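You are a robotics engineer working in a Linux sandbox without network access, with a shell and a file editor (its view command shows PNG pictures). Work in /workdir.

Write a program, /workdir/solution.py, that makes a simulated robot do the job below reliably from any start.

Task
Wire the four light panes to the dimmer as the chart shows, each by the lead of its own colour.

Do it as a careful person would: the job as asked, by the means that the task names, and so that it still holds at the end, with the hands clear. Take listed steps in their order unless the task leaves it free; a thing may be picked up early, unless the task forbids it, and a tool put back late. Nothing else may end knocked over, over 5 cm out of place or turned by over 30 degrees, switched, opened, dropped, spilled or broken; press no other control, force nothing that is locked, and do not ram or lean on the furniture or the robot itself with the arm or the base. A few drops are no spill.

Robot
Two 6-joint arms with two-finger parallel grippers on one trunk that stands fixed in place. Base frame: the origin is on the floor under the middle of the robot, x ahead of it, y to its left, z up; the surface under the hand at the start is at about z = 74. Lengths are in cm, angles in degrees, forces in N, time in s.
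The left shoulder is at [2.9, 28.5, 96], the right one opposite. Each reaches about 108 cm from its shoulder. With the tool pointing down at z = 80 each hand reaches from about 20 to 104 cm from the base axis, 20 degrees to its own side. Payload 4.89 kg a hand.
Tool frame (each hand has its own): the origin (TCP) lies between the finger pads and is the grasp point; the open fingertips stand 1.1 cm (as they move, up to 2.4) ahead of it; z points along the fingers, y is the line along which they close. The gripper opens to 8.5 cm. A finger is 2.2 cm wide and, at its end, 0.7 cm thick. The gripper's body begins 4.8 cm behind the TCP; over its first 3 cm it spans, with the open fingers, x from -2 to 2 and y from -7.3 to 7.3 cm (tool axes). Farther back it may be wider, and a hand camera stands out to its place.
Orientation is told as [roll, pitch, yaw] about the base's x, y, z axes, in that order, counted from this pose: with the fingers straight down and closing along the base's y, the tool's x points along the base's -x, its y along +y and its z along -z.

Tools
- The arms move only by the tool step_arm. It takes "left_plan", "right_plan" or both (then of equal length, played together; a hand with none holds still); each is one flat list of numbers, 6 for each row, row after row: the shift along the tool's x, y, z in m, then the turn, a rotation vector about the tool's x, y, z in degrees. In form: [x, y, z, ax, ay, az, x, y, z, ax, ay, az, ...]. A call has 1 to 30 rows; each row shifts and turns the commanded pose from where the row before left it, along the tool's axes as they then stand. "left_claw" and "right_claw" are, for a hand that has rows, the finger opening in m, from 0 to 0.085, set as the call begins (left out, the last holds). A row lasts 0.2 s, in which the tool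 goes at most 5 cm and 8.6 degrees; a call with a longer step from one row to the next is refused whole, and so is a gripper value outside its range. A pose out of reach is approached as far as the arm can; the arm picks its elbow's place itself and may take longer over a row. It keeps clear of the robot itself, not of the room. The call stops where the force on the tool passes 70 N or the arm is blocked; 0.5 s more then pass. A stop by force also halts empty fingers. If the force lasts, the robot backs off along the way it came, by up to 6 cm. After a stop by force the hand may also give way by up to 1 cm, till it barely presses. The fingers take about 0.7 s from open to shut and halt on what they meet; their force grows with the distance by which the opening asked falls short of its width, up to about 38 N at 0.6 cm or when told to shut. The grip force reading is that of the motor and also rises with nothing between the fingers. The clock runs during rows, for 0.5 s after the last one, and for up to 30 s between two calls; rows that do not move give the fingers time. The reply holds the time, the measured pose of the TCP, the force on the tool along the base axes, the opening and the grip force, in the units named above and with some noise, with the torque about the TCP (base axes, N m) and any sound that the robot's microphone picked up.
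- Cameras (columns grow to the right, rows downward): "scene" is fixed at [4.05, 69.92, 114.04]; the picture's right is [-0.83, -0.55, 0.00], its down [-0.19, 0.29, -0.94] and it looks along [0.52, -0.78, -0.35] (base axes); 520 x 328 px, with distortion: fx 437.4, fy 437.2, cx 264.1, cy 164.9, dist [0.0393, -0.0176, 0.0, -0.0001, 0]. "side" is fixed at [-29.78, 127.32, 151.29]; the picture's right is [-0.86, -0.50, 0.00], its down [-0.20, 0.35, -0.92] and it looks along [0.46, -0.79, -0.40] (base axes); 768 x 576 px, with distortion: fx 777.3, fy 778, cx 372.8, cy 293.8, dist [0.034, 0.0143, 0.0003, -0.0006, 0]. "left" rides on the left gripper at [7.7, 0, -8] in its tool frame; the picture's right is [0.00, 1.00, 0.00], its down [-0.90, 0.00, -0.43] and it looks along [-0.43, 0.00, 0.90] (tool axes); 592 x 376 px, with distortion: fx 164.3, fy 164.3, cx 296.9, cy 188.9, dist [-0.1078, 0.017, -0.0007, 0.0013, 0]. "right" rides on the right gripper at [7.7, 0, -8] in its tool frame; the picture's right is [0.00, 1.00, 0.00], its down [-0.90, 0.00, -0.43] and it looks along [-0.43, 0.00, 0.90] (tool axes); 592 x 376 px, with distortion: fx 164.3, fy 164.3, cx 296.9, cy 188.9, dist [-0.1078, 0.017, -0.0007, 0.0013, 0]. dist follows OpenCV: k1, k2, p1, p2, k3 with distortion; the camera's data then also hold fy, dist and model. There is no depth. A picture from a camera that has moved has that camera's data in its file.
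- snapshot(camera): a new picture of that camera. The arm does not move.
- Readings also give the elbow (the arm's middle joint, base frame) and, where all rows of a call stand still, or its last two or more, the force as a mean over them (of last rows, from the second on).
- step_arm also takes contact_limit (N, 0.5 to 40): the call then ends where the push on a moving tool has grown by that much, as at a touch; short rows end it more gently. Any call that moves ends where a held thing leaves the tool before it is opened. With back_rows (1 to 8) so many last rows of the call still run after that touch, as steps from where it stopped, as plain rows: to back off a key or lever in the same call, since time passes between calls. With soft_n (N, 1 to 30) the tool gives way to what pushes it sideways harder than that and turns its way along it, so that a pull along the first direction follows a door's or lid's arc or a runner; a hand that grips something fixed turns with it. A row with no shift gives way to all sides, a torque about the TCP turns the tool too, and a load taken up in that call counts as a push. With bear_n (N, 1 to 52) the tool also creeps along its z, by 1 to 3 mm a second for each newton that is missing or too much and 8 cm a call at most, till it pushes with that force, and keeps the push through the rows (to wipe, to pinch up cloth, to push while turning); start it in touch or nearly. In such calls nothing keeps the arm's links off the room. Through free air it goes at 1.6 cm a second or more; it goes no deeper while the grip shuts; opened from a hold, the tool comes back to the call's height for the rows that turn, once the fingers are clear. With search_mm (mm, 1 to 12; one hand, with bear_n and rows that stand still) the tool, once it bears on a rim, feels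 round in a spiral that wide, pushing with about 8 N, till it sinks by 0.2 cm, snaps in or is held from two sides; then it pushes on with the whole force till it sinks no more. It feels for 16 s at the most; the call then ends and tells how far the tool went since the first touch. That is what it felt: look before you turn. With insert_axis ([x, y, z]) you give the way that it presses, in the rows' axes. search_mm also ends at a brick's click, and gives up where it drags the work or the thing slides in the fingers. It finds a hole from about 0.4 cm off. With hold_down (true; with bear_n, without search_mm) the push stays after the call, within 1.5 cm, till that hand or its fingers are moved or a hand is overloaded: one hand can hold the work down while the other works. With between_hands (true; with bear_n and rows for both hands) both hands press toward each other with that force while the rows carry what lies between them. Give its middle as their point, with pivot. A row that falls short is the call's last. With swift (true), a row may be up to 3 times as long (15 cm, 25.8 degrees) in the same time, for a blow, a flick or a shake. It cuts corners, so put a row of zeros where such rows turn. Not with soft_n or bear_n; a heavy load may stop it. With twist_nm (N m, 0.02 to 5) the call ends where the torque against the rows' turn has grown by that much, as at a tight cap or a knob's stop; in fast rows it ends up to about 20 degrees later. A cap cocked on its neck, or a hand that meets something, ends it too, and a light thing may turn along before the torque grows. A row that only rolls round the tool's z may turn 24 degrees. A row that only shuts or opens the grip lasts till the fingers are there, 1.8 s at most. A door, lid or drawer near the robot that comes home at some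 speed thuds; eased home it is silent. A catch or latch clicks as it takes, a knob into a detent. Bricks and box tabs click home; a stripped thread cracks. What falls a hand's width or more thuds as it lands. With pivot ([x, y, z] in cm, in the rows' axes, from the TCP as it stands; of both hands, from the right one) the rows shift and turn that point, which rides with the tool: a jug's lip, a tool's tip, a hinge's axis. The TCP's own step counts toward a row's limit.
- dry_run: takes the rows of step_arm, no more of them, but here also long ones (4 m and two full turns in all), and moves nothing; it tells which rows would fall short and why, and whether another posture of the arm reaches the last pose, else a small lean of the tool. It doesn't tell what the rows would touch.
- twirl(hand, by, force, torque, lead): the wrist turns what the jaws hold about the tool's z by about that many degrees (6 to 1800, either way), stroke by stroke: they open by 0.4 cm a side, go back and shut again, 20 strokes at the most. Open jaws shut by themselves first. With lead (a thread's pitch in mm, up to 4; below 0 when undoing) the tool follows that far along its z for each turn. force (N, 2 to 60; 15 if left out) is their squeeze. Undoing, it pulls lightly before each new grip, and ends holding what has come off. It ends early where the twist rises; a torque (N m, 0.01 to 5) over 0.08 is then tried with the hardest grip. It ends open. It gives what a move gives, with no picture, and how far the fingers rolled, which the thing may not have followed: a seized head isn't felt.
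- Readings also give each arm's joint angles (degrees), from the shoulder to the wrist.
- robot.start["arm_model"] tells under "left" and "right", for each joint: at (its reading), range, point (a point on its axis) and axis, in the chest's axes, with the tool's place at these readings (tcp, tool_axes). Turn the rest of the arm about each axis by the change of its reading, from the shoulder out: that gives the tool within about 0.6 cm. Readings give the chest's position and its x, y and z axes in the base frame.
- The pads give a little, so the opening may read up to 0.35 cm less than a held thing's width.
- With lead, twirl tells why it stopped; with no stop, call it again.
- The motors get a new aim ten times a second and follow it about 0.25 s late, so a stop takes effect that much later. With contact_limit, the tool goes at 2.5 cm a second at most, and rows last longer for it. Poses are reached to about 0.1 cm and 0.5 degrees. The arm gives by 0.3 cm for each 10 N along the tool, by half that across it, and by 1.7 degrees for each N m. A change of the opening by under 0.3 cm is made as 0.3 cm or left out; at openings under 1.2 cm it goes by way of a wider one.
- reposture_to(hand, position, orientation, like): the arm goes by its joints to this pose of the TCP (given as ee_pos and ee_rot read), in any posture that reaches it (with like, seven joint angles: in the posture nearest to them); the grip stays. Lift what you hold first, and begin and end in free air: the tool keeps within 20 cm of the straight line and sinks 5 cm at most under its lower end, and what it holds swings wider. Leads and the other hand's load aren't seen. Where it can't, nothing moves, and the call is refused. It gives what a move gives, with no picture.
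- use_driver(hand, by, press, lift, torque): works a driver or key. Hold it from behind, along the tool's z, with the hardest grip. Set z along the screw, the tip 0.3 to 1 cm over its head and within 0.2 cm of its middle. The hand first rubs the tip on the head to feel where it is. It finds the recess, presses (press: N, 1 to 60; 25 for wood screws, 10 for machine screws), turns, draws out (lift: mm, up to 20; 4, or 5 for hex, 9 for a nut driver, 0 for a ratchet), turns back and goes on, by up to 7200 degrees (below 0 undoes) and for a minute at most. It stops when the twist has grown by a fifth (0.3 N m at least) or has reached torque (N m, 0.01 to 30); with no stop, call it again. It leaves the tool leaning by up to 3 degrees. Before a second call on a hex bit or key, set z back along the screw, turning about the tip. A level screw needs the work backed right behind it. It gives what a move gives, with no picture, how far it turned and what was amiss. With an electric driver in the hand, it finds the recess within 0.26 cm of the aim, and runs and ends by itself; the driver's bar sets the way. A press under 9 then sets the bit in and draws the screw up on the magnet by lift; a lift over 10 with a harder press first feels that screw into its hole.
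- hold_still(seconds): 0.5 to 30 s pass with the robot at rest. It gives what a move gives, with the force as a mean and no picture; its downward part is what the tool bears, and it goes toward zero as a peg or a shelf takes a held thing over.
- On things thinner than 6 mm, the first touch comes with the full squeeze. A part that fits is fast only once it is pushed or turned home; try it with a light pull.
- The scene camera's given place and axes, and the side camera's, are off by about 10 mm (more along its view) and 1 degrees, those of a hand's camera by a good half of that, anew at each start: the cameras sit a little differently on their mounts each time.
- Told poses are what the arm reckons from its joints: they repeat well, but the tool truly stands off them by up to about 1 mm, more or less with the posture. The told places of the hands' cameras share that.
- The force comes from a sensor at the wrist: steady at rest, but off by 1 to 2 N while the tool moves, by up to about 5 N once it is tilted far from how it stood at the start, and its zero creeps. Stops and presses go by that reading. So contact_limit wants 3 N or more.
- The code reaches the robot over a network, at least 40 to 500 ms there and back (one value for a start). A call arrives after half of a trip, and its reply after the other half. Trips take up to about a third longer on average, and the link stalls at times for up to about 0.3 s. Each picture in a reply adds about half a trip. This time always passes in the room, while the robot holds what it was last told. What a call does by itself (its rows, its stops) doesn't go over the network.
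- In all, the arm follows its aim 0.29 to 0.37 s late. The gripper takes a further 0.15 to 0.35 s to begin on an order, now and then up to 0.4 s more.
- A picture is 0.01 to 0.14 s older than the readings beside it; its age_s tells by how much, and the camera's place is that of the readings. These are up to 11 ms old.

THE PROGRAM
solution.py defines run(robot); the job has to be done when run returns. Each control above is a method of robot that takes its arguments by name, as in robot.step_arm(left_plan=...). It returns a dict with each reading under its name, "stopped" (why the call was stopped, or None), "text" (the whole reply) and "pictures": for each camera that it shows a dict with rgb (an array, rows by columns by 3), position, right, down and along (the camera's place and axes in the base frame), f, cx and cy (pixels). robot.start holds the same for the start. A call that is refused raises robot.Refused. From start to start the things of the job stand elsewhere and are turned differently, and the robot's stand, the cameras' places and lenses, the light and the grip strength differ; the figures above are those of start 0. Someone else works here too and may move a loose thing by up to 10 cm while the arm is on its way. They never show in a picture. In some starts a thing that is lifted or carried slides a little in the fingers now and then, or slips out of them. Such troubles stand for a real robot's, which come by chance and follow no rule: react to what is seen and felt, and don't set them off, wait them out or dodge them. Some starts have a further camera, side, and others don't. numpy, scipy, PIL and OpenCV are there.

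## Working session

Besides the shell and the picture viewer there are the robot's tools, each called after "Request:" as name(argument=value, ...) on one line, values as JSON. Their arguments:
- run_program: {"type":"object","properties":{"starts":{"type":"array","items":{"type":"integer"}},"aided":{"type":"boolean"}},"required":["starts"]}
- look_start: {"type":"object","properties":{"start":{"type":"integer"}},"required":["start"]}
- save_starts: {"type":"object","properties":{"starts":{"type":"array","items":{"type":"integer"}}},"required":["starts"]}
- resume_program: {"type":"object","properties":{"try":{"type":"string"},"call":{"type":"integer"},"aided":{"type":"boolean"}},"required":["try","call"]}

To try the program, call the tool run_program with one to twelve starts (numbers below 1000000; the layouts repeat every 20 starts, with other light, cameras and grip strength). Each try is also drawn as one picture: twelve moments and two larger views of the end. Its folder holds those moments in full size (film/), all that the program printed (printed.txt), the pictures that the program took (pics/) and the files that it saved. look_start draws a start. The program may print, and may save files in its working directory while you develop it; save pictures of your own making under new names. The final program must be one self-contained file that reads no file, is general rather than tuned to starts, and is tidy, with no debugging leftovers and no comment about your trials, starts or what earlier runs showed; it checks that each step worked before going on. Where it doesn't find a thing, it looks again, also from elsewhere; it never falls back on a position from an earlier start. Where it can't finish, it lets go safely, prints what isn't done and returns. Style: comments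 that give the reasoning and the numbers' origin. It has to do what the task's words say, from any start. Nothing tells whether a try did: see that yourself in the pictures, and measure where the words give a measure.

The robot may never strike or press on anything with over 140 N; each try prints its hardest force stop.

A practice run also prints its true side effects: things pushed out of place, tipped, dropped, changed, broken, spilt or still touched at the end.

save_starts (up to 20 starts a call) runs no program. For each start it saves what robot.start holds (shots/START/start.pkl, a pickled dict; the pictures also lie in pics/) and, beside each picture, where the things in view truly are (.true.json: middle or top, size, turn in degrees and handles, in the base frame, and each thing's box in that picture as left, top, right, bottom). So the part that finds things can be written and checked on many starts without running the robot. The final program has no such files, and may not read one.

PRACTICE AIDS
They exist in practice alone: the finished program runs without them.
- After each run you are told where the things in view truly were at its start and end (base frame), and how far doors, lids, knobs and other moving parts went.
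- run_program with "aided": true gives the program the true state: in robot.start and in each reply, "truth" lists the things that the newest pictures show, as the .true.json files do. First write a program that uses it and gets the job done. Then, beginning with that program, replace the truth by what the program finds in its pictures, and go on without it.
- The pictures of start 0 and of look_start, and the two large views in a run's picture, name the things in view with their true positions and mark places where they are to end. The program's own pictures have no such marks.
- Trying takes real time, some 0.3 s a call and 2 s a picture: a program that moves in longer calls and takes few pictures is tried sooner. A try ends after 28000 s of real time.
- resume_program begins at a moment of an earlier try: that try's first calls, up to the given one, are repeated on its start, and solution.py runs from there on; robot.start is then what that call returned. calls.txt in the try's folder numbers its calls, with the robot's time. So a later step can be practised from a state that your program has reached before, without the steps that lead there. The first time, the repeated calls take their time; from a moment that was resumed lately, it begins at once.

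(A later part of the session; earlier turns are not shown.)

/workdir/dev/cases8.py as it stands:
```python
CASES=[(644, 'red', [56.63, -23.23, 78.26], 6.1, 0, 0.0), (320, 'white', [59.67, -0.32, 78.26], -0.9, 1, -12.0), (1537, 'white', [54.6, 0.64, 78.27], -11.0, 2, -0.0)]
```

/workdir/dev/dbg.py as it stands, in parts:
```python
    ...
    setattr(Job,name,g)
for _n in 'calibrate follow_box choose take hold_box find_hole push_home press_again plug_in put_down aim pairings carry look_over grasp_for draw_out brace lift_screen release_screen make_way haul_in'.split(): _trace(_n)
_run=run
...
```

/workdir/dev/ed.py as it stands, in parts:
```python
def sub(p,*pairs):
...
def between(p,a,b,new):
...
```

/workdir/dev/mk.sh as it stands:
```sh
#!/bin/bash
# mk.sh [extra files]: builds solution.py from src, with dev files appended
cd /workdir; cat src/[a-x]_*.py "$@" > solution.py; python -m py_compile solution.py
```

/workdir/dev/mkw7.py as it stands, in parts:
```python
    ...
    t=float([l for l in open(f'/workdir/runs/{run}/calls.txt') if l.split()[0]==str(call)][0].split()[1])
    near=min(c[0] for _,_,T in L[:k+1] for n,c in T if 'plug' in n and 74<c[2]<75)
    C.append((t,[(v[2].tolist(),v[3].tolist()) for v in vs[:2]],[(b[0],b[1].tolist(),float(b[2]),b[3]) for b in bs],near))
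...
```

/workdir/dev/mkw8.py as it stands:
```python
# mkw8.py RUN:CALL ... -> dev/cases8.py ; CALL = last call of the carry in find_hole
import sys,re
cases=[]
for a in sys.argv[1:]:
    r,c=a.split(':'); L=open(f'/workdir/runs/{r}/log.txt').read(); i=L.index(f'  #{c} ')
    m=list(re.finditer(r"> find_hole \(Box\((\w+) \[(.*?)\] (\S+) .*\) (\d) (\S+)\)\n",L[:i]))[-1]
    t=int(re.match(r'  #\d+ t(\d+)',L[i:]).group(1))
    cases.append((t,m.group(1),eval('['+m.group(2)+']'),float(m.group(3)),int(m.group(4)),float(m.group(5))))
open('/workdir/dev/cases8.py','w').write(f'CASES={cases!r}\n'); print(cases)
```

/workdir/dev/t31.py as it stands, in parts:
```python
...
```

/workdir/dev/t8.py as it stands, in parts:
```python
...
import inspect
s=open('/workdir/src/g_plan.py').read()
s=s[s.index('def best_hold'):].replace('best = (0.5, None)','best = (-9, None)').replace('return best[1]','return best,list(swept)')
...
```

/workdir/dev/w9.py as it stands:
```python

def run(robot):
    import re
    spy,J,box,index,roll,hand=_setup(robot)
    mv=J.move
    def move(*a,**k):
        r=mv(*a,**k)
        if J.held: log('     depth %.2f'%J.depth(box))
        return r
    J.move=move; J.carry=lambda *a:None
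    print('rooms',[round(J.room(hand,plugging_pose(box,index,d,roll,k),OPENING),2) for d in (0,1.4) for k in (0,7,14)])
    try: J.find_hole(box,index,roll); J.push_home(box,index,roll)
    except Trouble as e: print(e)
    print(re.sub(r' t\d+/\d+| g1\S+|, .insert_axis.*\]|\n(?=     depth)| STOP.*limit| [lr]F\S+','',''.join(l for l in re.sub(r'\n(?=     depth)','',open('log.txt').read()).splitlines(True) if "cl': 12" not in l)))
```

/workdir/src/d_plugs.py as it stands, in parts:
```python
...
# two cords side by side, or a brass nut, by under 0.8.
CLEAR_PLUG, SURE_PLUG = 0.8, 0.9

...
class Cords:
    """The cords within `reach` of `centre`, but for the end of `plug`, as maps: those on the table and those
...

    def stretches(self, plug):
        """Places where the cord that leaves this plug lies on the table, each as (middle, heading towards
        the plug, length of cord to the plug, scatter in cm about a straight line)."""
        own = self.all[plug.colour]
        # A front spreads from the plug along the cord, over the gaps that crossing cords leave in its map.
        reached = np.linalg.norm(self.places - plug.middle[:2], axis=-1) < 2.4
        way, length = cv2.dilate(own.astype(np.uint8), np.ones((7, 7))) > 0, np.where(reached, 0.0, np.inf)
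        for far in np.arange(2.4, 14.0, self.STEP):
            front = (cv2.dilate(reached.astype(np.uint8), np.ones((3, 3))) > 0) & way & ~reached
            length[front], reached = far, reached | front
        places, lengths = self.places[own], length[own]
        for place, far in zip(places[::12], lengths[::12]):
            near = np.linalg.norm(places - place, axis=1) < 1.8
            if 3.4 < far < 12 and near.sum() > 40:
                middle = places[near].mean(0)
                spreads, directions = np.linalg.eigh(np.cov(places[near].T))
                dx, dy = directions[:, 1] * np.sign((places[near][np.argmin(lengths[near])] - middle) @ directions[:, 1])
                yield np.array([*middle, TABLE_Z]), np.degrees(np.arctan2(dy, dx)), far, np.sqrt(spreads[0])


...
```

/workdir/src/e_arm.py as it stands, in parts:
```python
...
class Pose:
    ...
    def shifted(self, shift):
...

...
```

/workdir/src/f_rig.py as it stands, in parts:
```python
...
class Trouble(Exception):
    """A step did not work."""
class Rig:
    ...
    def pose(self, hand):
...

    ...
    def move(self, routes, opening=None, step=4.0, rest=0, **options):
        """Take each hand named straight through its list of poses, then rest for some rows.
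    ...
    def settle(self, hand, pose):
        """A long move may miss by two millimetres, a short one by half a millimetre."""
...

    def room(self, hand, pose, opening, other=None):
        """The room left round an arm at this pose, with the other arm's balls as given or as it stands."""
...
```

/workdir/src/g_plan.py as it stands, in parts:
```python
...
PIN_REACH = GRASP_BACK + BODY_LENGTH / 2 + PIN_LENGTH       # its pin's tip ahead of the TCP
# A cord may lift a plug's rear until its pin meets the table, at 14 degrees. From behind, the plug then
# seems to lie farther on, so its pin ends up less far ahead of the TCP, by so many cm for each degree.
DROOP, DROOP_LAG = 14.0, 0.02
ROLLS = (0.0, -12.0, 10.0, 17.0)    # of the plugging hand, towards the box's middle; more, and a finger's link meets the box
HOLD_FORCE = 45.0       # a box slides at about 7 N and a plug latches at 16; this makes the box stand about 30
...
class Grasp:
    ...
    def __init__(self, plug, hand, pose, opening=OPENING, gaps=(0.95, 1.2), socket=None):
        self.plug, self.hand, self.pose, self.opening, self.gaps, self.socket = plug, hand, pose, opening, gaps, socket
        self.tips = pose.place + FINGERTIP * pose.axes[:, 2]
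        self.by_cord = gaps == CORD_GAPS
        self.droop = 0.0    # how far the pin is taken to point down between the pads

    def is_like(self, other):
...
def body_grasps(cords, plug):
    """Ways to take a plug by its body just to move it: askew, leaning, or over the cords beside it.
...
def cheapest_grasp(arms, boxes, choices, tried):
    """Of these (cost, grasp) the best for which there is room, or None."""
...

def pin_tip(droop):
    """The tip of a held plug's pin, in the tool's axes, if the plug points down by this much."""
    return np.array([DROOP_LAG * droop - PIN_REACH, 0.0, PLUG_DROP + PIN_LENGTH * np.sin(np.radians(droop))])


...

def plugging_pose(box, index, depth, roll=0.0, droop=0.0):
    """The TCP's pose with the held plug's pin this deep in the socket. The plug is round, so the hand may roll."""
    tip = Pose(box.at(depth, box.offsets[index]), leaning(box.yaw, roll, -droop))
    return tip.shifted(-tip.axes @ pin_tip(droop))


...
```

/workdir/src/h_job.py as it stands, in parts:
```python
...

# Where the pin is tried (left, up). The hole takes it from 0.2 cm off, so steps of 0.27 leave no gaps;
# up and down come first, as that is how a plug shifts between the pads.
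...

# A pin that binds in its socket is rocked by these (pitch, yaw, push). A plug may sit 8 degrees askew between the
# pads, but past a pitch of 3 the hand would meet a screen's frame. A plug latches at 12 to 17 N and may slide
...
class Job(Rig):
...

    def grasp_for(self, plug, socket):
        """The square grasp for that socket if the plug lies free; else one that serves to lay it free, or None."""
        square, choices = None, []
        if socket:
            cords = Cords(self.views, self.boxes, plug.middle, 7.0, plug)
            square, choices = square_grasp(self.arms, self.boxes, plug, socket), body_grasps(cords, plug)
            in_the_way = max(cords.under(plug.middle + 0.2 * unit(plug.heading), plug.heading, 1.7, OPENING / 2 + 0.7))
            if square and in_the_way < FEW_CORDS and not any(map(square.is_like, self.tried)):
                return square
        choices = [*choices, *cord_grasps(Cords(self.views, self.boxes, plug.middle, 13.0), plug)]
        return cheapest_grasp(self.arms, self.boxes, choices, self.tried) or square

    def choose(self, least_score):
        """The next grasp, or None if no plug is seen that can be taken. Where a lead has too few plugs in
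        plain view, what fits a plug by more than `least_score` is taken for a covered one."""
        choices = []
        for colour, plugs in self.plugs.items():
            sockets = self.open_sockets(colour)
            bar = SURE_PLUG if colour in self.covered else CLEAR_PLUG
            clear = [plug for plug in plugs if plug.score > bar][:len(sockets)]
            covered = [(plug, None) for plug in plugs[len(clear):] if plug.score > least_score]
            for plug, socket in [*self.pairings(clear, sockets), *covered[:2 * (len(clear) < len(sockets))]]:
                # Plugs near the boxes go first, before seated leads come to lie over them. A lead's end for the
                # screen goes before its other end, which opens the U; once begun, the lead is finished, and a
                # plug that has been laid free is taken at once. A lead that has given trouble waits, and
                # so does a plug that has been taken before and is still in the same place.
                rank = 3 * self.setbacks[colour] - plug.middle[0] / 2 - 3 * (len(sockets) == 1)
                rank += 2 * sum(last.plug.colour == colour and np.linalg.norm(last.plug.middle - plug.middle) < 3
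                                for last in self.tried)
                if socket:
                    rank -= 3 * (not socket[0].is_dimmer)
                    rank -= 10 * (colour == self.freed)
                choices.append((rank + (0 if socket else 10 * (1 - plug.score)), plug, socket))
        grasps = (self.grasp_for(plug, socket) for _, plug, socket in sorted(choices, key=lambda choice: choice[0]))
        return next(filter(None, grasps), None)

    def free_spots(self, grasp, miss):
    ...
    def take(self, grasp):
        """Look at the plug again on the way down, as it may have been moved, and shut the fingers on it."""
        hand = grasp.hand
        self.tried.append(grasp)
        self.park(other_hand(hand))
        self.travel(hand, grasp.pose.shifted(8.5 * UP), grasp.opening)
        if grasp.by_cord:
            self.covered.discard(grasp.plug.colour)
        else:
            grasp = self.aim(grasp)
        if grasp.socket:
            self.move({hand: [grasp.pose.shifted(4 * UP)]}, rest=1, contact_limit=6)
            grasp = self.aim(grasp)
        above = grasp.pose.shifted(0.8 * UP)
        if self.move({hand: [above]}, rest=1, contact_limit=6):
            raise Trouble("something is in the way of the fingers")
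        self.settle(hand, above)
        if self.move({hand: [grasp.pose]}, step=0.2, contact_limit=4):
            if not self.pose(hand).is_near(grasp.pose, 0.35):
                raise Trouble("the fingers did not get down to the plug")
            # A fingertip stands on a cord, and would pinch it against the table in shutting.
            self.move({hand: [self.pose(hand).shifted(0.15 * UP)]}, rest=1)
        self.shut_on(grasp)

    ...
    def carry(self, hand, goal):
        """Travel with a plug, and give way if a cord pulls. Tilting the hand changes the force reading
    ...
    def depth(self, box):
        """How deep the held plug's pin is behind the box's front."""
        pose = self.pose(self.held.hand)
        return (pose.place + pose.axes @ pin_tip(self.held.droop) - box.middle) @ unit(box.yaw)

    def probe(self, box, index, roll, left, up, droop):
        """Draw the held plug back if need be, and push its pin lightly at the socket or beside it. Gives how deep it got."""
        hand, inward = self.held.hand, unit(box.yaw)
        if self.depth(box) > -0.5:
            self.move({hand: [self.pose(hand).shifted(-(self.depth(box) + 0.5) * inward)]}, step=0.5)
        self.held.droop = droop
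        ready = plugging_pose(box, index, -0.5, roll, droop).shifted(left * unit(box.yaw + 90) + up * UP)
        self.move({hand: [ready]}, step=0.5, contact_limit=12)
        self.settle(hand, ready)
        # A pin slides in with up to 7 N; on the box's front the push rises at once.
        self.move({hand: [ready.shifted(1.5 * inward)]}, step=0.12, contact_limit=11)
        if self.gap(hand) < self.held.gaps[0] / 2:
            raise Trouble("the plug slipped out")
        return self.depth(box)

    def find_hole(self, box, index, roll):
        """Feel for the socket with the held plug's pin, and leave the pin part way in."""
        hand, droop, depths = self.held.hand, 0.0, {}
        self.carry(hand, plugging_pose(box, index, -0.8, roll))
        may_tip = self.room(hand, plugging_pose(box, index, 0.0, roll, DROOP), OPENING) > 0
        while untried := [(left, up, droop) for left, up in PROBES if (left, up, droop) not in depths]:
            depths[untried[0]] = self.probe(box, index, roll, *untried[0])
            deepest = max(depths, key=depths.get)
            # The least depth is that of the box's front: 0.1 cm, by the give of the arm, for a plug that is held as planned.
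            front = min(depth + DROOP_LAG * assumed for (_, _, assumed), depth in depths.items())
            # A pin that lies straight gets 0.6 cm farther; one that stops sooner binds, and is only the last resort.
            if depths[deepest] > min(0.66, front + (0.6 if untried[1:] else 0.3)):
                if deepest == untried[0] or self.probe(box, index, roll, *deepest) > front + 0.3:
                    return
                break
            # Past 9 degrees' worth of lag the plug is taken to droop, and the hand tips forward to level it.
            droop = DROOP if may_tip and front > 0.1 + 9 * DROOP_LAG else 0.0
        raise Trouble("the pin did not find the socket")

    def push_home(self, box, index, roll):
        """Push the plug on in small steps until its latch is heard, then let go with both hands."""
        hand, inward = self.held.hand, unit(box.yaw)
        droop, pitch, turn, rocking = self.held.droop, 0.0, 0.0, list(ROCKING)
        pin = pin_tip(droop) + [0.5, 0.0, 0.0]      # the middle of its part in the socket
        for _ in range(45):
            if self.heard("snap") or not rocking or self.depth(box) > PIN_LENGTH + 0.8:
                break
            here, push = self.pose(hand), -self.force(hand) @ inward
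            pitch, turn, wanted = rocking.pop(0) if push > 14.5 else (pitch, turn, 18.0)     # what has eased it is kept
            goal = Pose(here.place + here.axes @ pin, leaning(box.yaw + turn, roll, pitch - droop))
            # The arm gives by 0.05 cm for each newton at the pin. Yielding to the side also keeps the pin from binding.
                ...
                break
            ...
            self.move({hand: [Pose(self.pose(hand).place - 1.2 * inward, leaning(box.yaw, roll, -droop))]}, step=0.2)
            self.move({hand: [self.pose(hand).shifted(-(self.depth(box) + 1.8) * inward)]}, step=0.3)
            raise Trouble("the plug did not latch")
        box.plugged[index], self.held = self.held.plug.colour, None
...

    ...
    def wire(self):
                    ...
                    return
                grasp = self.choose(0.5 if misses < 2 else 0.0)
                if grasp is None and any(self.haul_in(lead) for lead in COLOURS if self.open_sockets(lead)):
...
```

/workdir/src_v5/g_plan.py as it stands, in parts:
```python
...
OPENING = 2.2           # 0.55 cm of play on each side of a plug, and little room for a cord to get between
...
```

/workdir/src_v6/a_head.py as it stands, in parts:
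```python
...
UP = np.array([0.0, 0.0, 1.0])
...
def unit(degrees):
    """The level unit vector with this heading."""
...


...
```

View /tmp/a.png

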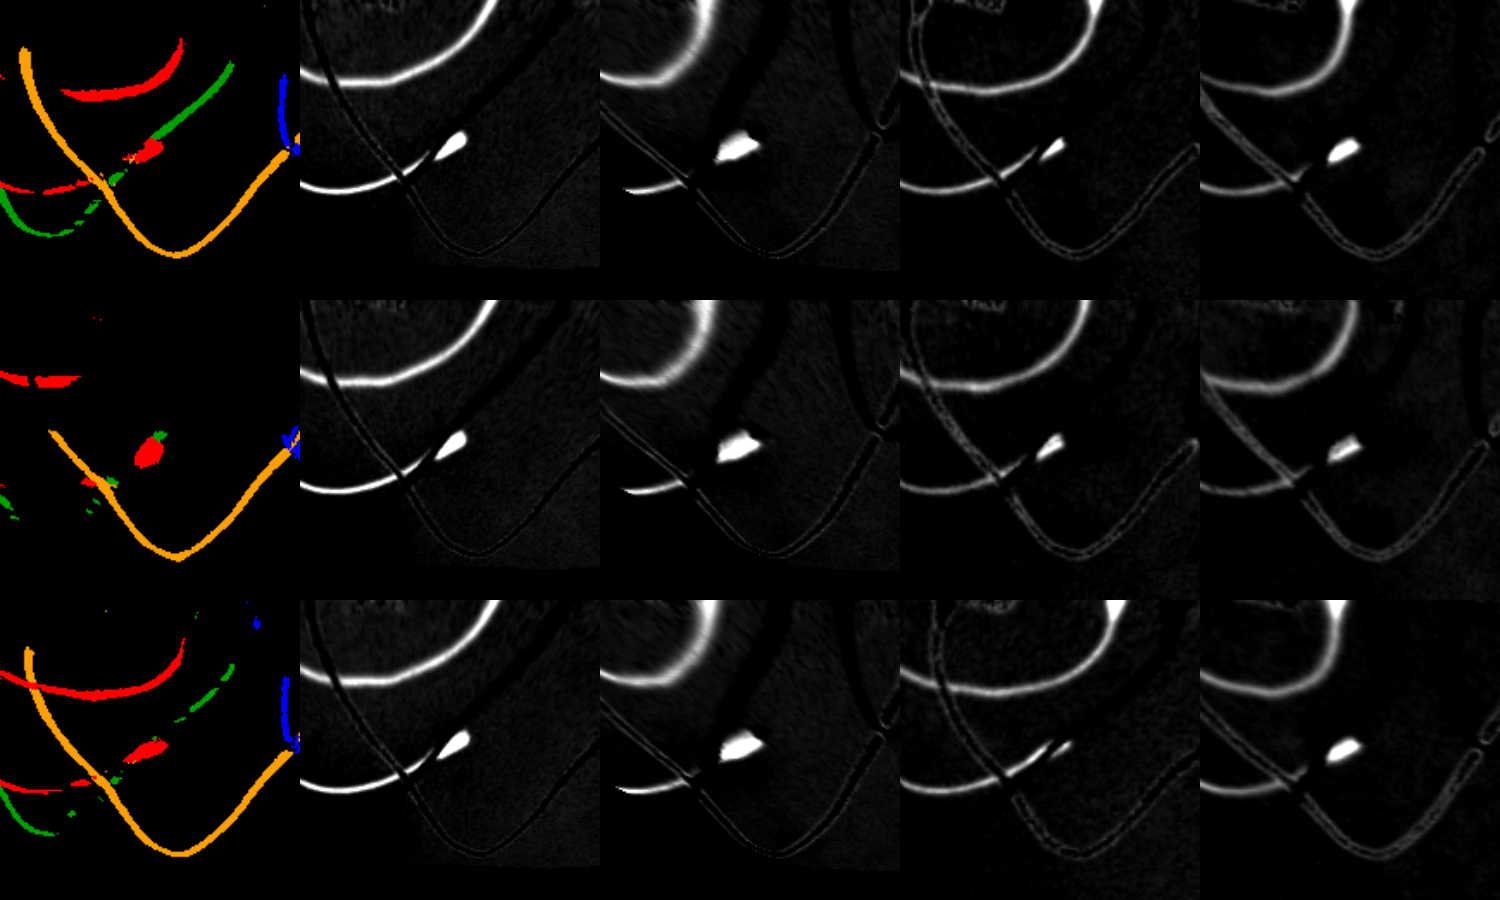

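```bash
cd /workdir && PYTHONPATH=dev python - <<'E'
from ed import *
between('d_plugs.py','    def stretches(self','        for place, far in zip','''    def lengths_from(self, plug, gap):
        """For each place, how far it is from this plug along its cord, whose map may have gaps this wide."""
        width = 2 * round(gap / self.STEP / 2) + 1
        way = cv2.dilate(self.all[plug.colour].astype(np.uint8), np.ones((width, width))) > 0
        reached = np.linalg.norm(self.places - plug.middle[:2], axis=-1) < 2.4      # the plug itself
        lengths = np.where(reached, 0.0, np.inf)
        for far in np.arange(2.4, 14.0, self.STEP):
            front = (cv2.dilate(reached.astype(np.uint8), np.ones((3, 3))) > 0) & way & ~reached
            lengths[front], reached = far, reached | front
        return lengths

    def stretches(self, plug):
        """Places where the cord that leaves this plug lies on the table, each as (middle, heading towards
        the plug, length of cord to the plug, scatter in cm about a straight line)."""
        own = self.all[plug.colour]
        # A cord that crosses leaves a gap of 1 cm in the map, one that runs alongside a longer one.
        for gap in (1.0, 2.2, 3.5):
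            places, lengths = self.places[own], self.lengths_from(plug, gap)[own]
            if np.any((6 < lengths) & (lengths < 12)):
                break
''')
sub('g_plan.py',
('''        self.droop = 0.0    # how far the pin is taken to point down between the pads
''','''        self.blind = self.by_cord       # whether the plug is too covered to be aimed at from near
        self.droop, self.lag = 0.0, 0.0     # how far its pin is taken to point down, and to stand back, between the pads
'''),
('''# A cord may lift a plug's rear until its pin meets the table, at 14 degrees. From behind, the plug then
# seems to lie farther on, so its pin ends up less far ahead of the TCP, by so many cm for each degree.
DROOP, DROOP_LAG = 14.0, 0.02
''',''),
('''def pin_tip(droop):
    """The tip of a held plug's pin, in the tool's axes, if the plug points down by this much."""
    return np.array([DROOP_LAG * droop - PIN_REACH,''','''def pin_tip(droop, lag):
    """The tip of a held plug's pin, in the tool's axes. A plug that droops has lain on the front edge of its body."""
    return np.array([lag - PIN_REACH,'''),
('''roll=0.0, droop=0.0):''','''roll=0.0, droop=0.0, lag=0.0):'''),
('''pin_tip(droop))''','''pin_tip(droop, lag))'''))
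between('h_job.py','# Where the pin is tried','# A pin that binds','''# How the pin is tried: (left, up, droop). The hole takes it from 0.2 cm off, so steps of 0.27 leave no gaps; up and
# down come first, as that is how a plug shifts between the pads. A cord may also have lifted the plug's rear until
# the pin met the table, at 14 degrees; such a plug only goes in with the hand tipped forward by as much.
PROBES = [(0, 0, 0), (0, 0.27, 0), (0, 0, 14), (0, -0.27, 0), (0, 0, 7),
          (0.23, 0.14, 0), (-0.23, -0.14, 0), (-0.23, 0.14, 0), (0.23, -0.14, 0),
          (0.2, 0.1, 14), (-0.2, 0.1, 14), (0, -0.54, 0), (0, 0.54, 0)]
FREE_PIN = 0.66     # a pin that lies in line gets 0.7 to 0.95 cm deep under a light push; one that binds, less

''')
between('h_job.py','    def probe(self','    def push_home','''    def probe(self, box, index, roll, left, up, droop):
        """Push the held plug's pin lightly at the socket or beside it. Gives how deep it got."""
        held, inward = self.held, unit(box.yaw)
        held.droop = droop
        ready = plugging_pose(box, index, -0.55, roll, droop, held.lag).shifted(left * unit(box.yaw + 90) + up * UP)
        self.move({held.hand: [ready]}, step=0.5, contact_limit=12)
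        self.settle(held.hand, ready)
        # A pin slides in with up to 7 N; on the box's front the push rises at once.
        self.move({held.hand: [ready.shifted(1.55 * inward)]}, step=0.12, contact_limit=11)
        if self.gap(held.hand) < held.gaps[0] / 2:
            raise Trouble("the plug slipped out")
        return self.depth(box)

    def draw_back(self, box, clearance):
        """Draw the held plug straight back until its pin is this far from the box's front."""
        hand = self.held.hand
        self.move({hand: [self.pose(hand).shifted(-(self.depth(box) + clearance) * unit(box.yaw))]}, step=0.4)

    def find_hole(self, box, index, roll):
        """Feel for the socket with the held plug's pin, and leave the pin part way in."""
        held, depths = self.held, {}
        self.carry(held.hand, plugging_pose(box, index, -0.8, roll))
        for left, up, droop in PROBES:
            if not droop or self.room(held.hand, plugging_pose(box, index, 0.0, roll, droop), OPENING) > 0:
                depth = self.probe(box, index, roll, left, up, droop)
                if depth > FREE_PIN:
                    return
                self.draw_back(box, 0.6)
                depths[left, up, droop] = depth + held.lag
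                # The least depth is that of the box's front. The arm gives by 0.1 cm; the rest is the plug's lag.
                held.lag = min(min(depths.values()) - 0.1, 0.3)
                if max(depths.values()) - held.lag > FREE_PIN:
                    break
        # If the pin has at least been in the socket's mouth, it may yet be rocked in.
        if self.probe(box, index, roll, *max(depths, key=depths.get)) < 0.3:
            self.draw_back(box, 1.8)
            raise Trouble("the pin did not find the socket")

''')
sub('h_job.py',
('''pin_tip(self.held.droop) - box''','''pin_tip(self.held.droop, self.held.lag) - box'''),
('''pin = pin_tip(droop) + [0.5, 0.0, 0.0]      #''','''pin = pin_tip(droop, self.held.lag) + [0.5, 0.0, 0.0]       #'''),
('''            self.move({hand: [self.pose(hand).shifted(-(self.depth(box) + 1.8) * inward)]}, step=0.3)
''','''            self.draw_back(box, 1.8)
'''),
('''    def grasp_for(self, plug, socket):
        """The square grasp for that socket if the plug lies free; else one that serves to lay it free, or None."""
''','''    def grasp_for(self, plug, socket):
        """The square grasp for that socket if the plug lies free; else one that serves to lay it free, or None."""
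'''),
('''    def choose(self, least_score):
        """The next grasp, or None if no plug is seen that can be taken. Where a lead has too few plugs in
        plain view, what fits a plug by more than `least_score` is taken for a covered one."""
        choices = []
''','''    def blind_grasp(self, plug):
        """A grasp on the body of a covered plug, for when its cord offers no hold either; or None."""
        cords = Cords(self.views, self.boxes, plug.middle, 7.0, plug)
        grasp = cheapest_grasp(self.arms, self.boxes, body_grasps(cords, plug), self.tried)
        if grasp:
            grasp.blind, grasp.gaps = True, (grasp.gaps[0], grasp.gaps[1] + 0.4)    # a cord may come along
        return grasp

    def choose(self, at_a_loss):
        """The next grasp, or None if no plug is seen that can be taken. Where a lead has too few plugs in
        plain view, what half fits a plug is taken for a covered one; when at a loss, whatever fits at all."""
        choices = []
'''),
('''if plug.score > least_score]''','''if plug.score > HALF_PLUG or at_a_loss]'''),
('''        grasps = (self.grasp_for(plug, socket) for _, plug, socket in sorted(choices, key=lambda choice: choice[0]))
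        return next(filter(None, grasps), None)
''','''        choices.sort(key=lambda choice: choice[0])
        grasps = (self.grasp_for(plug, socket) for _, plug, socket in choices)
        blind = (self.blind_grasp(plug) for _, plug, _ in choices if at_a_loss and plug.score > HALF_PLUG)
        return next(filter(None, itertools.chain(grasps, blind)), None)
'''),
('''        if grasp.by_cord:
            self.covered.discard''','''        if grasp.blind:
            self.covered.discard'''),
('''self.choose(0.5 if misses < 2 else 0.0)''','''self.choose(at_a_loss=misses >= 2)'''))
sub('d_plugs.py',('''CLEAR_PLUG, SURE_PLUG = 0.8, 0.9''','''HALF_PLUG, CLEAR_PLUG, SURE_PLUG = 0.5, 0.8, 0.9'''))
E
python dev/t31.py 042_start206 red 400 500; sed -i "s/k not in ('x')//" dev/dbg.py; sed -i "s/'calibrate follow_box/'blind_grasp calibrate follow_box/" dev/dbg.py; grep -n "^  #\(25[0-9]\) " runs/042_start200/log.txt | head -8 | cut -c1-60; grep -n "^  #37[0-5] " runs/042_start203/log.txt | cut -c1-60; dev/ctx.sh 042_start210 316 4 0 | cut -c1-60; cat runs/042_start206/calls.txt | sed -n '405,412p' | cut -c1-80
```

```text
412 8 [([41.4, 18.8], np.float64(8.4)), ([41.4, 18.8], np.float64(8.4)), ([41.4, 18.7], np.float64(8.1)), ([41.5, 22.5], np.float64(11.2)), ([41.5, 18.2], np.float64(7.3)), ([41.5, 22.6], np.float64(11.8))]
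422 0 []
432 45 [([41.3, 21.5], np.float64(10.2)), ([41.3, 21.5], np.float64(10.2)), ([41.4, 22.1], np.float64(10.8)), ([41.5, 22.7], np.float64(11.5)), ([42.0, 16.9], np.float64(6.0)), ([41.9, 17.1], np.float64(6.4))]
442 8 [([41.4, 19.1], np.float64(8.1)), ([41.3, 20.9], np.float64(9.9)), ([41.4, 18.9], np.float64(7.9)), ([41.3, 20.8], np.float64(9.7)), ([41.5, 22.5], np.float64(11.5)), ([41.4, 19.3], np.float64(8.4))]
452 3 [([41.7, 17.4], np.float64(6.7)), ([41.8, 17.1], np.float64(5.5)), ([41.8, 17.1], np.float64(5.5))]
462 53 [([41.4, 18.8], np.float64(8.1)), ([41.3, 20.5], np.float64(9.9)), ([41.4, 18.9], np.float64(8.2)), ([41.3, 21.4], np.float64(10.5)), ([41.6, 18.0], np.float64(7.2)), ([41.3, 19.5], np.float64(9.0))]
472 0 []
482 6 [([41.5, 22.4], np.float64(11.1)), ([41.3, 21.0], np.float64(9.6)), ([41.5, 22.6], np.float64(11.5)), ([41.5, 22.4], np.float64(10.9)), ([41.7, 17.6], np.float64(6.6)), ([41.8, 17.3], np.float64(6.3))]
492 11 [([41.4, 19.3], np.float64(8.2)), ([41.3, 21.0], np.float64(10.0)), ([41.4, 19.1], np.float64(8.1)), ([41.3, 20.9], np.float64(9.9)), ([41.5, 22.6], np.float64(11.7)), ([41.4, 19.4], np.float64(8.4))]
354:  #250 t503/527 R 7r [64.03,-3.59,82.97] [0.4,-0.9,-1.0]
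356:  #251 t507/534 L 5r [54.73,9.07,86.65] [-0.1,-30.3,-0.9
357:  #252 snap left
359:  #253 t508/537 L 2r [55.14,8.37,86.10] [-3.9,-19.9,-1.3
360:  #254 t509/538 L 2r [55.57,7.68,85.60] [-8.4,-10.4,-0.6
361:  #255 t510/540 L 2r [56.02,6.87,84.96] [-11.5,0.3,-1.2]
362:  #256 t513/544 L 3r [56.04,6.90,80.11] [-12.3,-0.1,-0.8
363:  #257 t514/545 L 1r [56.37,6.95,80.16] [-11.9,0.1,-1.2]
524:  #370 t887/793 R 2r [49.06,-8.78,86.09] [4.0,-19.8,-2.4
525:  #371 t888/795 R 2r [49.44,-8.08,85.61] [7.9,-10.3,-1.9
526:  #372 t890/797 R 2r [49.95,-7.39,84.96] [12.1,0.1,-2.3]
527:  #373 t893/802 R 3r [49.95,-7.44,80.09] [12.1,0.1,-2.3]
528:  #374 t894/804 R 1r [50.17,-7.35,80.10] [12.0,0.1,-2.3]
529:  #375 t898/809 R 14r [51.11,-7.39,80.11] [11.6,0.1,-1.7
  #312 t784/647 L 1r [52.39,29.83,85.43] [0.2,-7.2,-0.2] F[-
  #313 t786/648 L 1r [52.72,29.23,85.00] [0.3,-0.2,-0.2] F[-
  #314 t789/652 L 3r [52.67,29.19,80.18] [0.0,0.1,-0.2] F[-0
  #315 t790/653 L 1r [53.05,29.17,80.19] [0.0,0.1,-0.2] F[-0
  #316 t793/657 L 13r [53.63,29.19,80.20] [-0.4,0.2,-0.2] F[

405 848.2 s step_arm
406 849.6 s step_arm
407 851.2 s step_arm
408 852.7 s step_arm
409 853.7 s step_arm
410 856.7 s step_arm
411 860.6 s step_arm
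412 860.8 s snapshot
```

```bash
cd /workdir && sed -i "s/near=min(c\[0\] for _,_,T in L\[:k+1\] for n,c in T if 'plug' in n and 74<c\[2\]<75)/near=min((c[0] for _,_,T in L[:k+1] for n,c in T if 'plug' in n and 74<c[2]<75),default=33.)/" dev/mkw7.py && python dev/mkw8.py 042_start200:256 042_start203:373 042_start210:314 035_start134:254 && python - <<'E'
s=open('/workdir/dev/w9.py').read()
s=s.replace("if \"cl': 12\" not in l","if \"cl': 12\" not in l and 'depth -0' not in l")
s='\n'.join(l for l in s.split('\n') if "print('rooms'" not in l)
open('/workdir/dev/w9.py','w').write(s)
E
dev/mk.sh dev/dbg.py dev/cases8.py dev/w8.py dev/w9.py
```

```text
[(513, 'white', [59.66, -0.44, 78.25], -1.0, 0, -12.0), (893, 'white', [53.96, -0.24, 78.25], -2.2, 3, 12.0), (789, 'green', [56.45, 24.1, 78.26], -0.2, 0, 0.0), (644, 'red', [56.63, -23.23, 78.26], 6.1, 0, 0.0)]
```

Request:
resume_program(try="042_start200", call=256)

```text
start 200: the program ran to its end; ended at 577 s after 39 calls; force stops 0; side effects: none; picture: runs/043_start200/film.png
truly, at the start (base frame, cm): green lead middle [50.3, -19.3, 74.3]; green plug middle [45.2, -5.6, 74.5], turned -157.0 degrees; green plug middle [50.0, -4.9, 74.5], turned -173.0 degrees; amber lead middle [41.4, 29.2, 74.2]; amber plug middle [34.2, 16.6, 74.5], turned -8.0 degrees; amber plug middle [38.7, 14.9, 74.5], turned -16.0 degrees; red lead middle [43.6, 16.9, 74.2]; red plug middle [41.2, 2.5, 74.5], turned 38.0 degrees; red plug middle [45.4, 4.8, 74.5], turned 40.0 degrees; blue lead middle [44.3, -23.5, 74.3]; blue plug middle [35.6, -11.8, 74.5], turned 27.0 degrees; blue plug middle [40.0, -9.7, 74.5], turned 25.0 degrees; red and blue screen middle [64.3, -23.9, 83.9], turned -85.0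 degrees; green and amber screen middle [65.6, 23.7, 83.9], turned -90.0 degrees; dimmer middle [64.1, -0.5, 77.3], turned -91.0 degrees; brass thumb nut middle [65.5, 40.0, 74.7], turned 90.0 degrees
truly, at the end (base frame, cm): green lead middle [46.7, 15.9, 75.7]; green plug middle [59.9, 28.8, 78.2], turned 86.0 degrees; green plug middle [58.5, 1.9, 78.2], turned 89.0 degrees; amber lead middle [41.2, 29.5, 74.2]; amber plug middle [34.2, 16.6, 74.6], turned 25.0 degrees; amber plug middle [36.0, 16.7, 74.6], turned -28.0 degrees; red lead middle [46.5, -5.4, 75.8]; red plug middle [58.2, -19.3, 78.2], turned -89.0 degrees; red plug middle [58.6, 6.5, 78.2], turned 89.0 degrees; blue lead middle [47.4, 3.1, 75.3]; blue plug middle [38.9, -2.7, 74.6], turned 163.0 degrees; blue plug middle [32.6, 5.9, 74.6], turned 86.0 degrees; dimmer middle [64.1, -0.5, 77.3], turned -91.0 degrees; green and amber screen middle [65.5, 23.7, 83.9], turned -90.0 degrees; red and blue screen middle [64.3, -23.9, 83.9], turned -85.0 degrees; wiring chart middle [84.9, 5.3, 91.3], turned -87.0 degrees
> find_hole (Box(white [59.66,-0.44,78.25] -1.0 []) 0 -12.00)
  #2 L 14r [57.08,6.90,80.12] [-12.0,0.6,-1.1] F[-1.6,-0.8,-0.2] {'cl': 11}     depth 0.22
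  #5 L 13r [57.35,6.98,80.45] [-12.2,0.2,-0.6] F[0.8,-0.8,0.5] {'cl': 11}     depth 0.39
  #8 L 14r [56.74,6.88,79.76] [-12.3,-13.7,1.9] F[-3.2,0.4,3.9] {'cl': 11}     depth 0.24
  #12 L 13r [57.10,6.89,79.93] [-12.0,0.9,-0.7] F[-2.4,0.8,-0.2] {'cl': 11}     depth 0.11
  #15 L 14r [56.95,6.94,80.10] [-12.0,-6.9,0.3] F[-0.6,-0.5,1.4] {'cl': 11}     depth 0.22
  #18 L 14r [57.07,7.21,80.26] [-12.2,0.6,-0.8] F[-0.9,-1.1,0.0] {'cl': 11}     depth 0.09
  #21 L 14r [57.05,6.67,80.00] [-12.0,0.2,-1.4] F[-1.0,-0.7,-0.7] {'cl': 11}     depth 0.10
  #24 L 13r [57.04,6.71,80.26] [-12.0,0.2,-0.8] F[-2.2,-0.3,-0.3] {'cl': 11}     depth 0.09
  #27 L 14r [57.05,7.16,79.94] [-12.1,0.2,-1.4] F[-1.4,-0.6,-0.7] {'cl': 11}     depth 0.10
  #30 L 13r [57.27,6.89,79.79] [-12.5,-13.7,1.6] F[-7.0,-2.7,0.7] {'cl': 11}      depth 0.79
> push_home (Box(white [59.66,-0.44,78.25] -1.0 []) 0 -12.00)
  #31 L 3r [57.31,6.88,79.80] [-12.6,-13.5,1.9] F[-10.0,-1.2,1.8]       depth 0.83
  #32 L 3r [57.37,6.85,79.81] [-12.1,-13.4,2.0] F[-13.1,-2.4,3.1]       depth 0.89
  #33 L 3r [57.42,6.86,79.78] [-12.4,-13.6,1.9] F[-15.6,-0.7,2.8]       depth 0.94
  #34 L 2r [57.50,6.83,79.74] [-12.4,-15.1,2.3] F[-14.1,-0.1,2.2]       depth 1.06
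  #35 L 3r [57.88,6.79,79.71] [-12.4,-15.3,2.3] F[-9.6,-1.1,1.6]   heard: snap     depth 1.45
  #36 L 1r [58.05,6.78,79.72] [-12.3,-15.6,2.3] F[-3.6,-1.7,0.5] g2.2 {'left_claw': 0.022} 
  #37 L 4r [56.63,7.36,82.00] [-12.2,-15.8,2.3] F[0.1,-0.4,-0.9] g2.23  
  #38 R 3r [63.40,-3.79,85.14] [-0.1,0.3,-1.1] F[-0.6,-1.3,-0.8] g0.0  
  #39 L 1r [53.62,7.46,84.35] [-12.2,-15.8,2.3] F[0.9,-0.5,-0.8] g2.23
```

Request:
resume_program(try="042_start203", call=373)

```text
start 203: the program ran to its end; ended at 933 s after 20 calls; force stops 0; side effects: none; picture: runs/044_start203/film.png
truly, at the start (base frame, cm): green lead middle [41.9, -18.9, 74.2]; green plug middle [40.2, -4.4, 74.5], turned 143.0 degrees; green plug middle [45.0, -4.6, 74.5], turned 2.0 degrees; amber lead middle [38.5, 22.4, 74.3]; amber plug middle [31.2, 9.6, 74.5], turned 151.0 degrees; amber plug middle [36.2, 8.2, 74.5], turned 162.0 degrees; red lead middle [46.1, 24.7, 74.2]; red plug middle [43.2, 10.6, 74.5], turned 3.0 degrees; red plug middle [47.9, 10.2, 74.5], turned 2.0 degrees; blue lead middle [31.6, -25.6, 74.2]; blue plug middle [31.0, -11.1, 74.5], turned 144.0 degrees; blue plug middle [35.8, -11.7, 74.5], turned -4.0 degrees; red and blue screen middle [58.2, -24.3, 83.9], turned -88.0 degrees; wiring chart middle [80.2, -4.8, 91.3], turned -102.0 degrees; green and amber screen middle [57.7, 23.8, 83.9], turned -96.0 degrees; dimmer middle [58.5, -0.4, 77.3], turned -92.0 degrees
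truly, at the end (base frame, cm): green lead middle [40.4, 14.2, 76.2]; green plug middle [52.4, 29.4, 78.2], turned -78.0 degrees; green plug middle [52.8, 2.1, 78.2], turned -88.0 degrees; amber lead middle [44.8, 7.4, 76.4]; amber plug middle [52.5, -7.1, 78.2], turned -99.0 degrees; amber plug middle [51.5, 19.2, 78.2], turned -95.0 degrees; red lead middle [40.1, -6.1, 75.8]; red plug middle [52.4, -19.4, 78.2], turned -144.0 degrees; red plug middle [53.1, 6.6, 78.2], turned 89.0 degrees; blue lead middle [31.7, -25.0, 74.2]; blue plug middle [31.0, -11.1, 74.6], turned 146.0 degrees; blue plug middle [35.9, -10.4, 74.6], turned -8.0 degrees; dimmer middle [58.5, -0.4, 77.3], turned -92.0 degrees; red and blue screen middle [58.2, -24.3, 83.9], turned -88.0 degrees; green and amber screen middle [57.6, 23.8, 83.9], turned -95.0 degrees; wiring chart middle [80.2, -4.8, 91.3], turned -102.0 degrees
> find_hole (Box(white [53.96,-0.24,78.25] -2.2 []) 3 12.00)
  #2 R 14r [51.11,-7.39,80.11] [11.6,0.1,-1.8] F[-3.0,0.2,-1.6] {'cl': 11}     depth 0.37
  #5 R 13r [51.13,-7.49,80.36] [12.0,0.7,-2.2] F[-3.2,0.0,-1.3] {'cl': 11}     depth 0.11
  #8 R 14r [50.78,-7.34,79.76] [12.4,-13.2,-5.0] F[-4.0,0.0,-1.1] {'cl': 11}     depth 0.23
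  #11 R 14r [51.80,-7.48,79.77] [11.7,0.3,-2.1] F[-4.7,-1.4,-1.2] {'cl': 11}      depth 0.79
> push_home (Box(white [53.96,-0.24,78.25] -2.2 []) 3 12.00)
  #12 R 3r [51.88,-7.53,79.78] [12.3,0.3,-2.1] F[-6.9,-0.5,0.4]       depth 0.87
  #13 R 3r [51.95,-7.51,79.76] [11.9,0.0,-2.0] F[-10.1,-1.3,0.8]       depth 0.95
  #14 R 3r [52.03,-7.49,79.77] [12.0,0.1,-2.4] F[-12.7,0.4,1.9]       depth 1.03
  #15 R 3r [52.10,-7.49,79.76] [11.9,0.2,-2.5] F[-15.4,-1.3,2.3]       depth 1.09
  #16 R 2r [52.30,-7.49,79.71] [12.1,-1.4,-2.4] F[-9.7,-1.1,-0.4]   heard: snap     depth 1.35
  #17 R 1r [52.54,-7.48,79.82] [12.3,-1.8,-2.4] F[-2.1,1.2,-1.2] g2.24 {'right_claw': 0.022} 
  #18 R 4r [51.68,-8.06,82.23] [12.3,-1.9,-2.4] F[-0.7,0.6,-1.1] g2.24  
  #19 L 3r [57.79,2.88,85.21] [-0.1,-0.1,-2.0] F[-0.2,0.4,0.1] g0.0  
  #20 R 1r [48.64,-7.91,84.57] [12.3,-1.9,-2.4] F[0.2,0.2,-1.4] g2.24
```

Request:
resume_program(try="042_start210", call=314)

```text
start 210: the program ran to its end; ended at 832 s after 23 calls; force stops 0; side effects: none; picture: runs/045_start210/film.png
truly, at the start (base frame, cm): green lead middle [44.1, -24.3, 74.2]; green plug middle [39.0, -10.7, 74.5], turned 167.0 degrees; green plug middle [43.7, -9.8, 74.5], turned -172.0 degrees; amber lead middle [24.6, 15.1, 74.1]; amber plug middle [25.7, 0.9, 74.5], turned -167.0 degrees; amber plug middle [31.2, 1.7, 74.5], turned -162.0 degrees; red lead middle [41.5, 16.0, 74.2]; red plug middle [41.2, 1.4, 74.5], turned 22.0 degrees; red plug middle [45.9, 2.1, 74.5], turned 14.0 degrees; blue lead middle [31.3, -26.5, 74.2]; blue plug middle [30.2, -12.0, 74.5], turned 146.0 degrees; blue plug middle [35.0, -12.4, 74.5], turned -2.0 degrees; red and blue screen middle [56.4, -26.3, 84.0],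 turned -116.0 degrees; green and amber screen middle [61.0, 24.0, 83.9], turned -90.0 degrees; wiring chart middle [74.5, -8.3, 91.3], turned -92.0 degrees; brass thumb nut middle [60.5, 40.0, 74.7], turned 90.0 degrees
truly, at the end (base frame, cm): green lead middle [42.2, 15.6, 75.6]; green plug middle [55.4, 29.1, 78.2], turned -107.0 degrees; green plug middle [53.5, 1.4, 78.2], turned 85.0 degrees; amber lead middle [24.0, 16.7, 73.4]; amber plug middle [25.3, 0.8, 74.6], turned -167.0 degrees; amber plug middle [36.2, 8.4, 74.6], turned -137.0 degrees; red lead middle [40.3, -5.2, 75.8]; red plug middle [53.3, -19.1, 78.2], turned 68.0 degrees; red plug middle [53.1, 6.0, 78.2], turned 96.0 degrees; blue lead middle [30.6, -26.0, 74.2]; blue plug middle [30.2, -12.0, 74.6], turned -2.0 degrees; blue plug middle [31.5, -11.4, 74.6], turned 5.0 degrees; green and amber screen middle [61.0, 24.0, 83.9], turned -90.0 degrees; brass thumb nut middle [55.0, 43.0, 74.7], turned 90.0 degrees; brass thumb nut middle [60.5, 40.0, 74.7], turned 90.0 degrees; dimmer middle [59.3, -0.4, 77.3], turned -85.0 degrees
> find_hole (Box(green [56.45,24.10,78.26] -0.2 []) 0 0.00)
  #3 L 14r [53.59,29.25,80.19] [0.0,0.0,-0.2] F[-0.8,-0.2,0.5] {'cl': 11}     depth 0.07
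  #6 L 14r [53.91,29.16,80.33] [0.2,0.5,-0.4] F[-2.2,-1.5,-1.6] {'cl': 11}     depth 0.40
  #9 L 13r [53.83,29.14,79.63] [-0.1,-13.6,-0.2] F[-4.9,-3.6,-1.1] {'cl': 11}      depth 0.79
> push_home (Box(green [56.45,24.10,78.26] -0.2 []) 0 0.00)
  #10 L 3r [53.83,29.14,79.63] [0.1,-13.6,-0.3] F[-8.4,-2.1,-0.5]       depth 0.79
  #11 L 3r [53.82,29.12,79.61] [0.1,-14.2,0.1] F[-12.5,-1.3,-0.4]       depth 0.79
  #12 L 3r [53.90,29.17,79.62] [-0.3,-13.7,-0.4] F[-17.4,-0.3,2.3]       depth 0.86
  #13 L 3r [53.87,29.12,79.57] [0.1,-15.5,-0.2] F[-16.1,1.1,1.2]       depth 0.88
  #14 L 3r [54.01,29.15,79.67] [0.2,-12.7,-0.2] F[-14.6,0.3,0.7]       depth 0.94
  #15 L 3r [54.01,29.21,79.65] [0.0,-13.7,-1.6] F[-15.6,1.0,1.4]       depth 0.97
  #16 L 3r [54.02,29.07,79.61] [-0.2,-14.0,1.0] F[-15.9,-0.1,1.6]       depth 0.99
  #17 L 3r [53.97,29.08,79.54] [0.0,-16.7,0.2] F[-15.8,-3.0,3.4]       depth 1.00
  #18 L 5r [54.44,29.15,79.80] [0.1,-11.7,-0.4] F[-8.2,-1.5,-0.4]       depth 1.35
  #19 L 3r [54.62,29.14,79.81] [0.1,-11.3,-0.3] F[-9.3,-1.0,0.4]   heard: snap     depth 1.52
  #20 L 1r [54.63,29.17,79.82] [0.1,-11.4,-0.4] F[-0.6,-0.4,-0.2] g2.23 {'left_claw': 0.022} 
  #21 L 4r [53.61,29.15,82.26] [0.1,-11.4,-0.4] F[0.1,-0.4,-0.2] g2.23  
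  #22 R 3r [57.64,18.17,85.02] [-7.9,-32.5,57.0] F[2.2,0.7,-0.9] g0.0  
  #23 L 1r [50.67,29.25,84.48] [0.1,-11.5,-0.4] F[-0.2,0.2,-1.0] g2.23
```

```bash
cd /workdir && python dev/mkw7.py 042_start206:417 && dev/mk.sh dev/dbg.py dev/w7.py
```

```text
(no output)
```

Request:
resume_program(try="042_start206", call=417)

```text
start 206: the program ran to its end; ended at 1037 s after 74 calls; force stops 0; side effects: none; picture: runs/046_start206/film.png
truly, at the start (base frame, cm): green lead middle [48.5, -19.1, 74.3]; green plug middle [47.3, -5.6, 74.6], turned -109.0 degrees; green plug middle [52.1, -4.2, 74.6], turned -178.0 degrees; amber lead middle [36.8, 27.0, 74.2]; amber plug middle [34.6, 12.6, 74.5], turned 14.0 degrees; amber plug middle [39.4, 12.6, 74.5], turned 5.0 degrees; red lead middle [48.0, 26.5, 74.2]; red plug middle [45.5, 12.1, 74.5], turned 13.0 degrees; red plug middle [50.3, 12.1, 74.5], turned 5.0 degrees; blue lead middle [48.9, -7.6, 74.2]; blue plug middle [38.4, 2.5, 74.5], turned 37.0 degrees; blue plug middle [42.3, 5.4, 74.5], turned 42.0 degrees; green and amber screen middle [63.4, 24.4, 83.9], turned -103.0 degrees; red and blue screen middle [61.6, -23.9, 83.9], turned -98.0 degrees; brass thumb nut middle [65.5, 40.0, 74.7], turned 90.0 degrees; brass thumb nut middle [60.0, 43.0, 74.7], turned 90.0 degrees
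truly, at the end (base frame, cm): green lead middle [45.8, 18.8, 75.7]; green plug middle [59.0, 30.7, 78.2], turned 71.0 degrees; green plug middle [56.8, 3.1, 78.2], turned 84.0 degrees; amber lead middle [44.7, 6.9, 76.0]; amber plug middle [55.9, -6.1, 78.2], turned -97.0 degrees; amber plug middle [56.8, 20.7, 78.2], turned 155.0 degrees; red lead middle [48.1, -0.8, 77.0]; red plug middle [56.7, -18.1, 78.2], turned 80.0 degrees; red plug middle [57.2, 7.6, 78.2], turned 96.0 degrees; blue lead middle [51.5, -11.3, 76.3]; blue plug middle [56.4, -1.5, 78.2], turned 85.0 degrees; blue plug middle [55.3, -28.2, 78.2], turned -94.0 degrees
All four panes are wired as the chart shows.
calls 74 real 161
```

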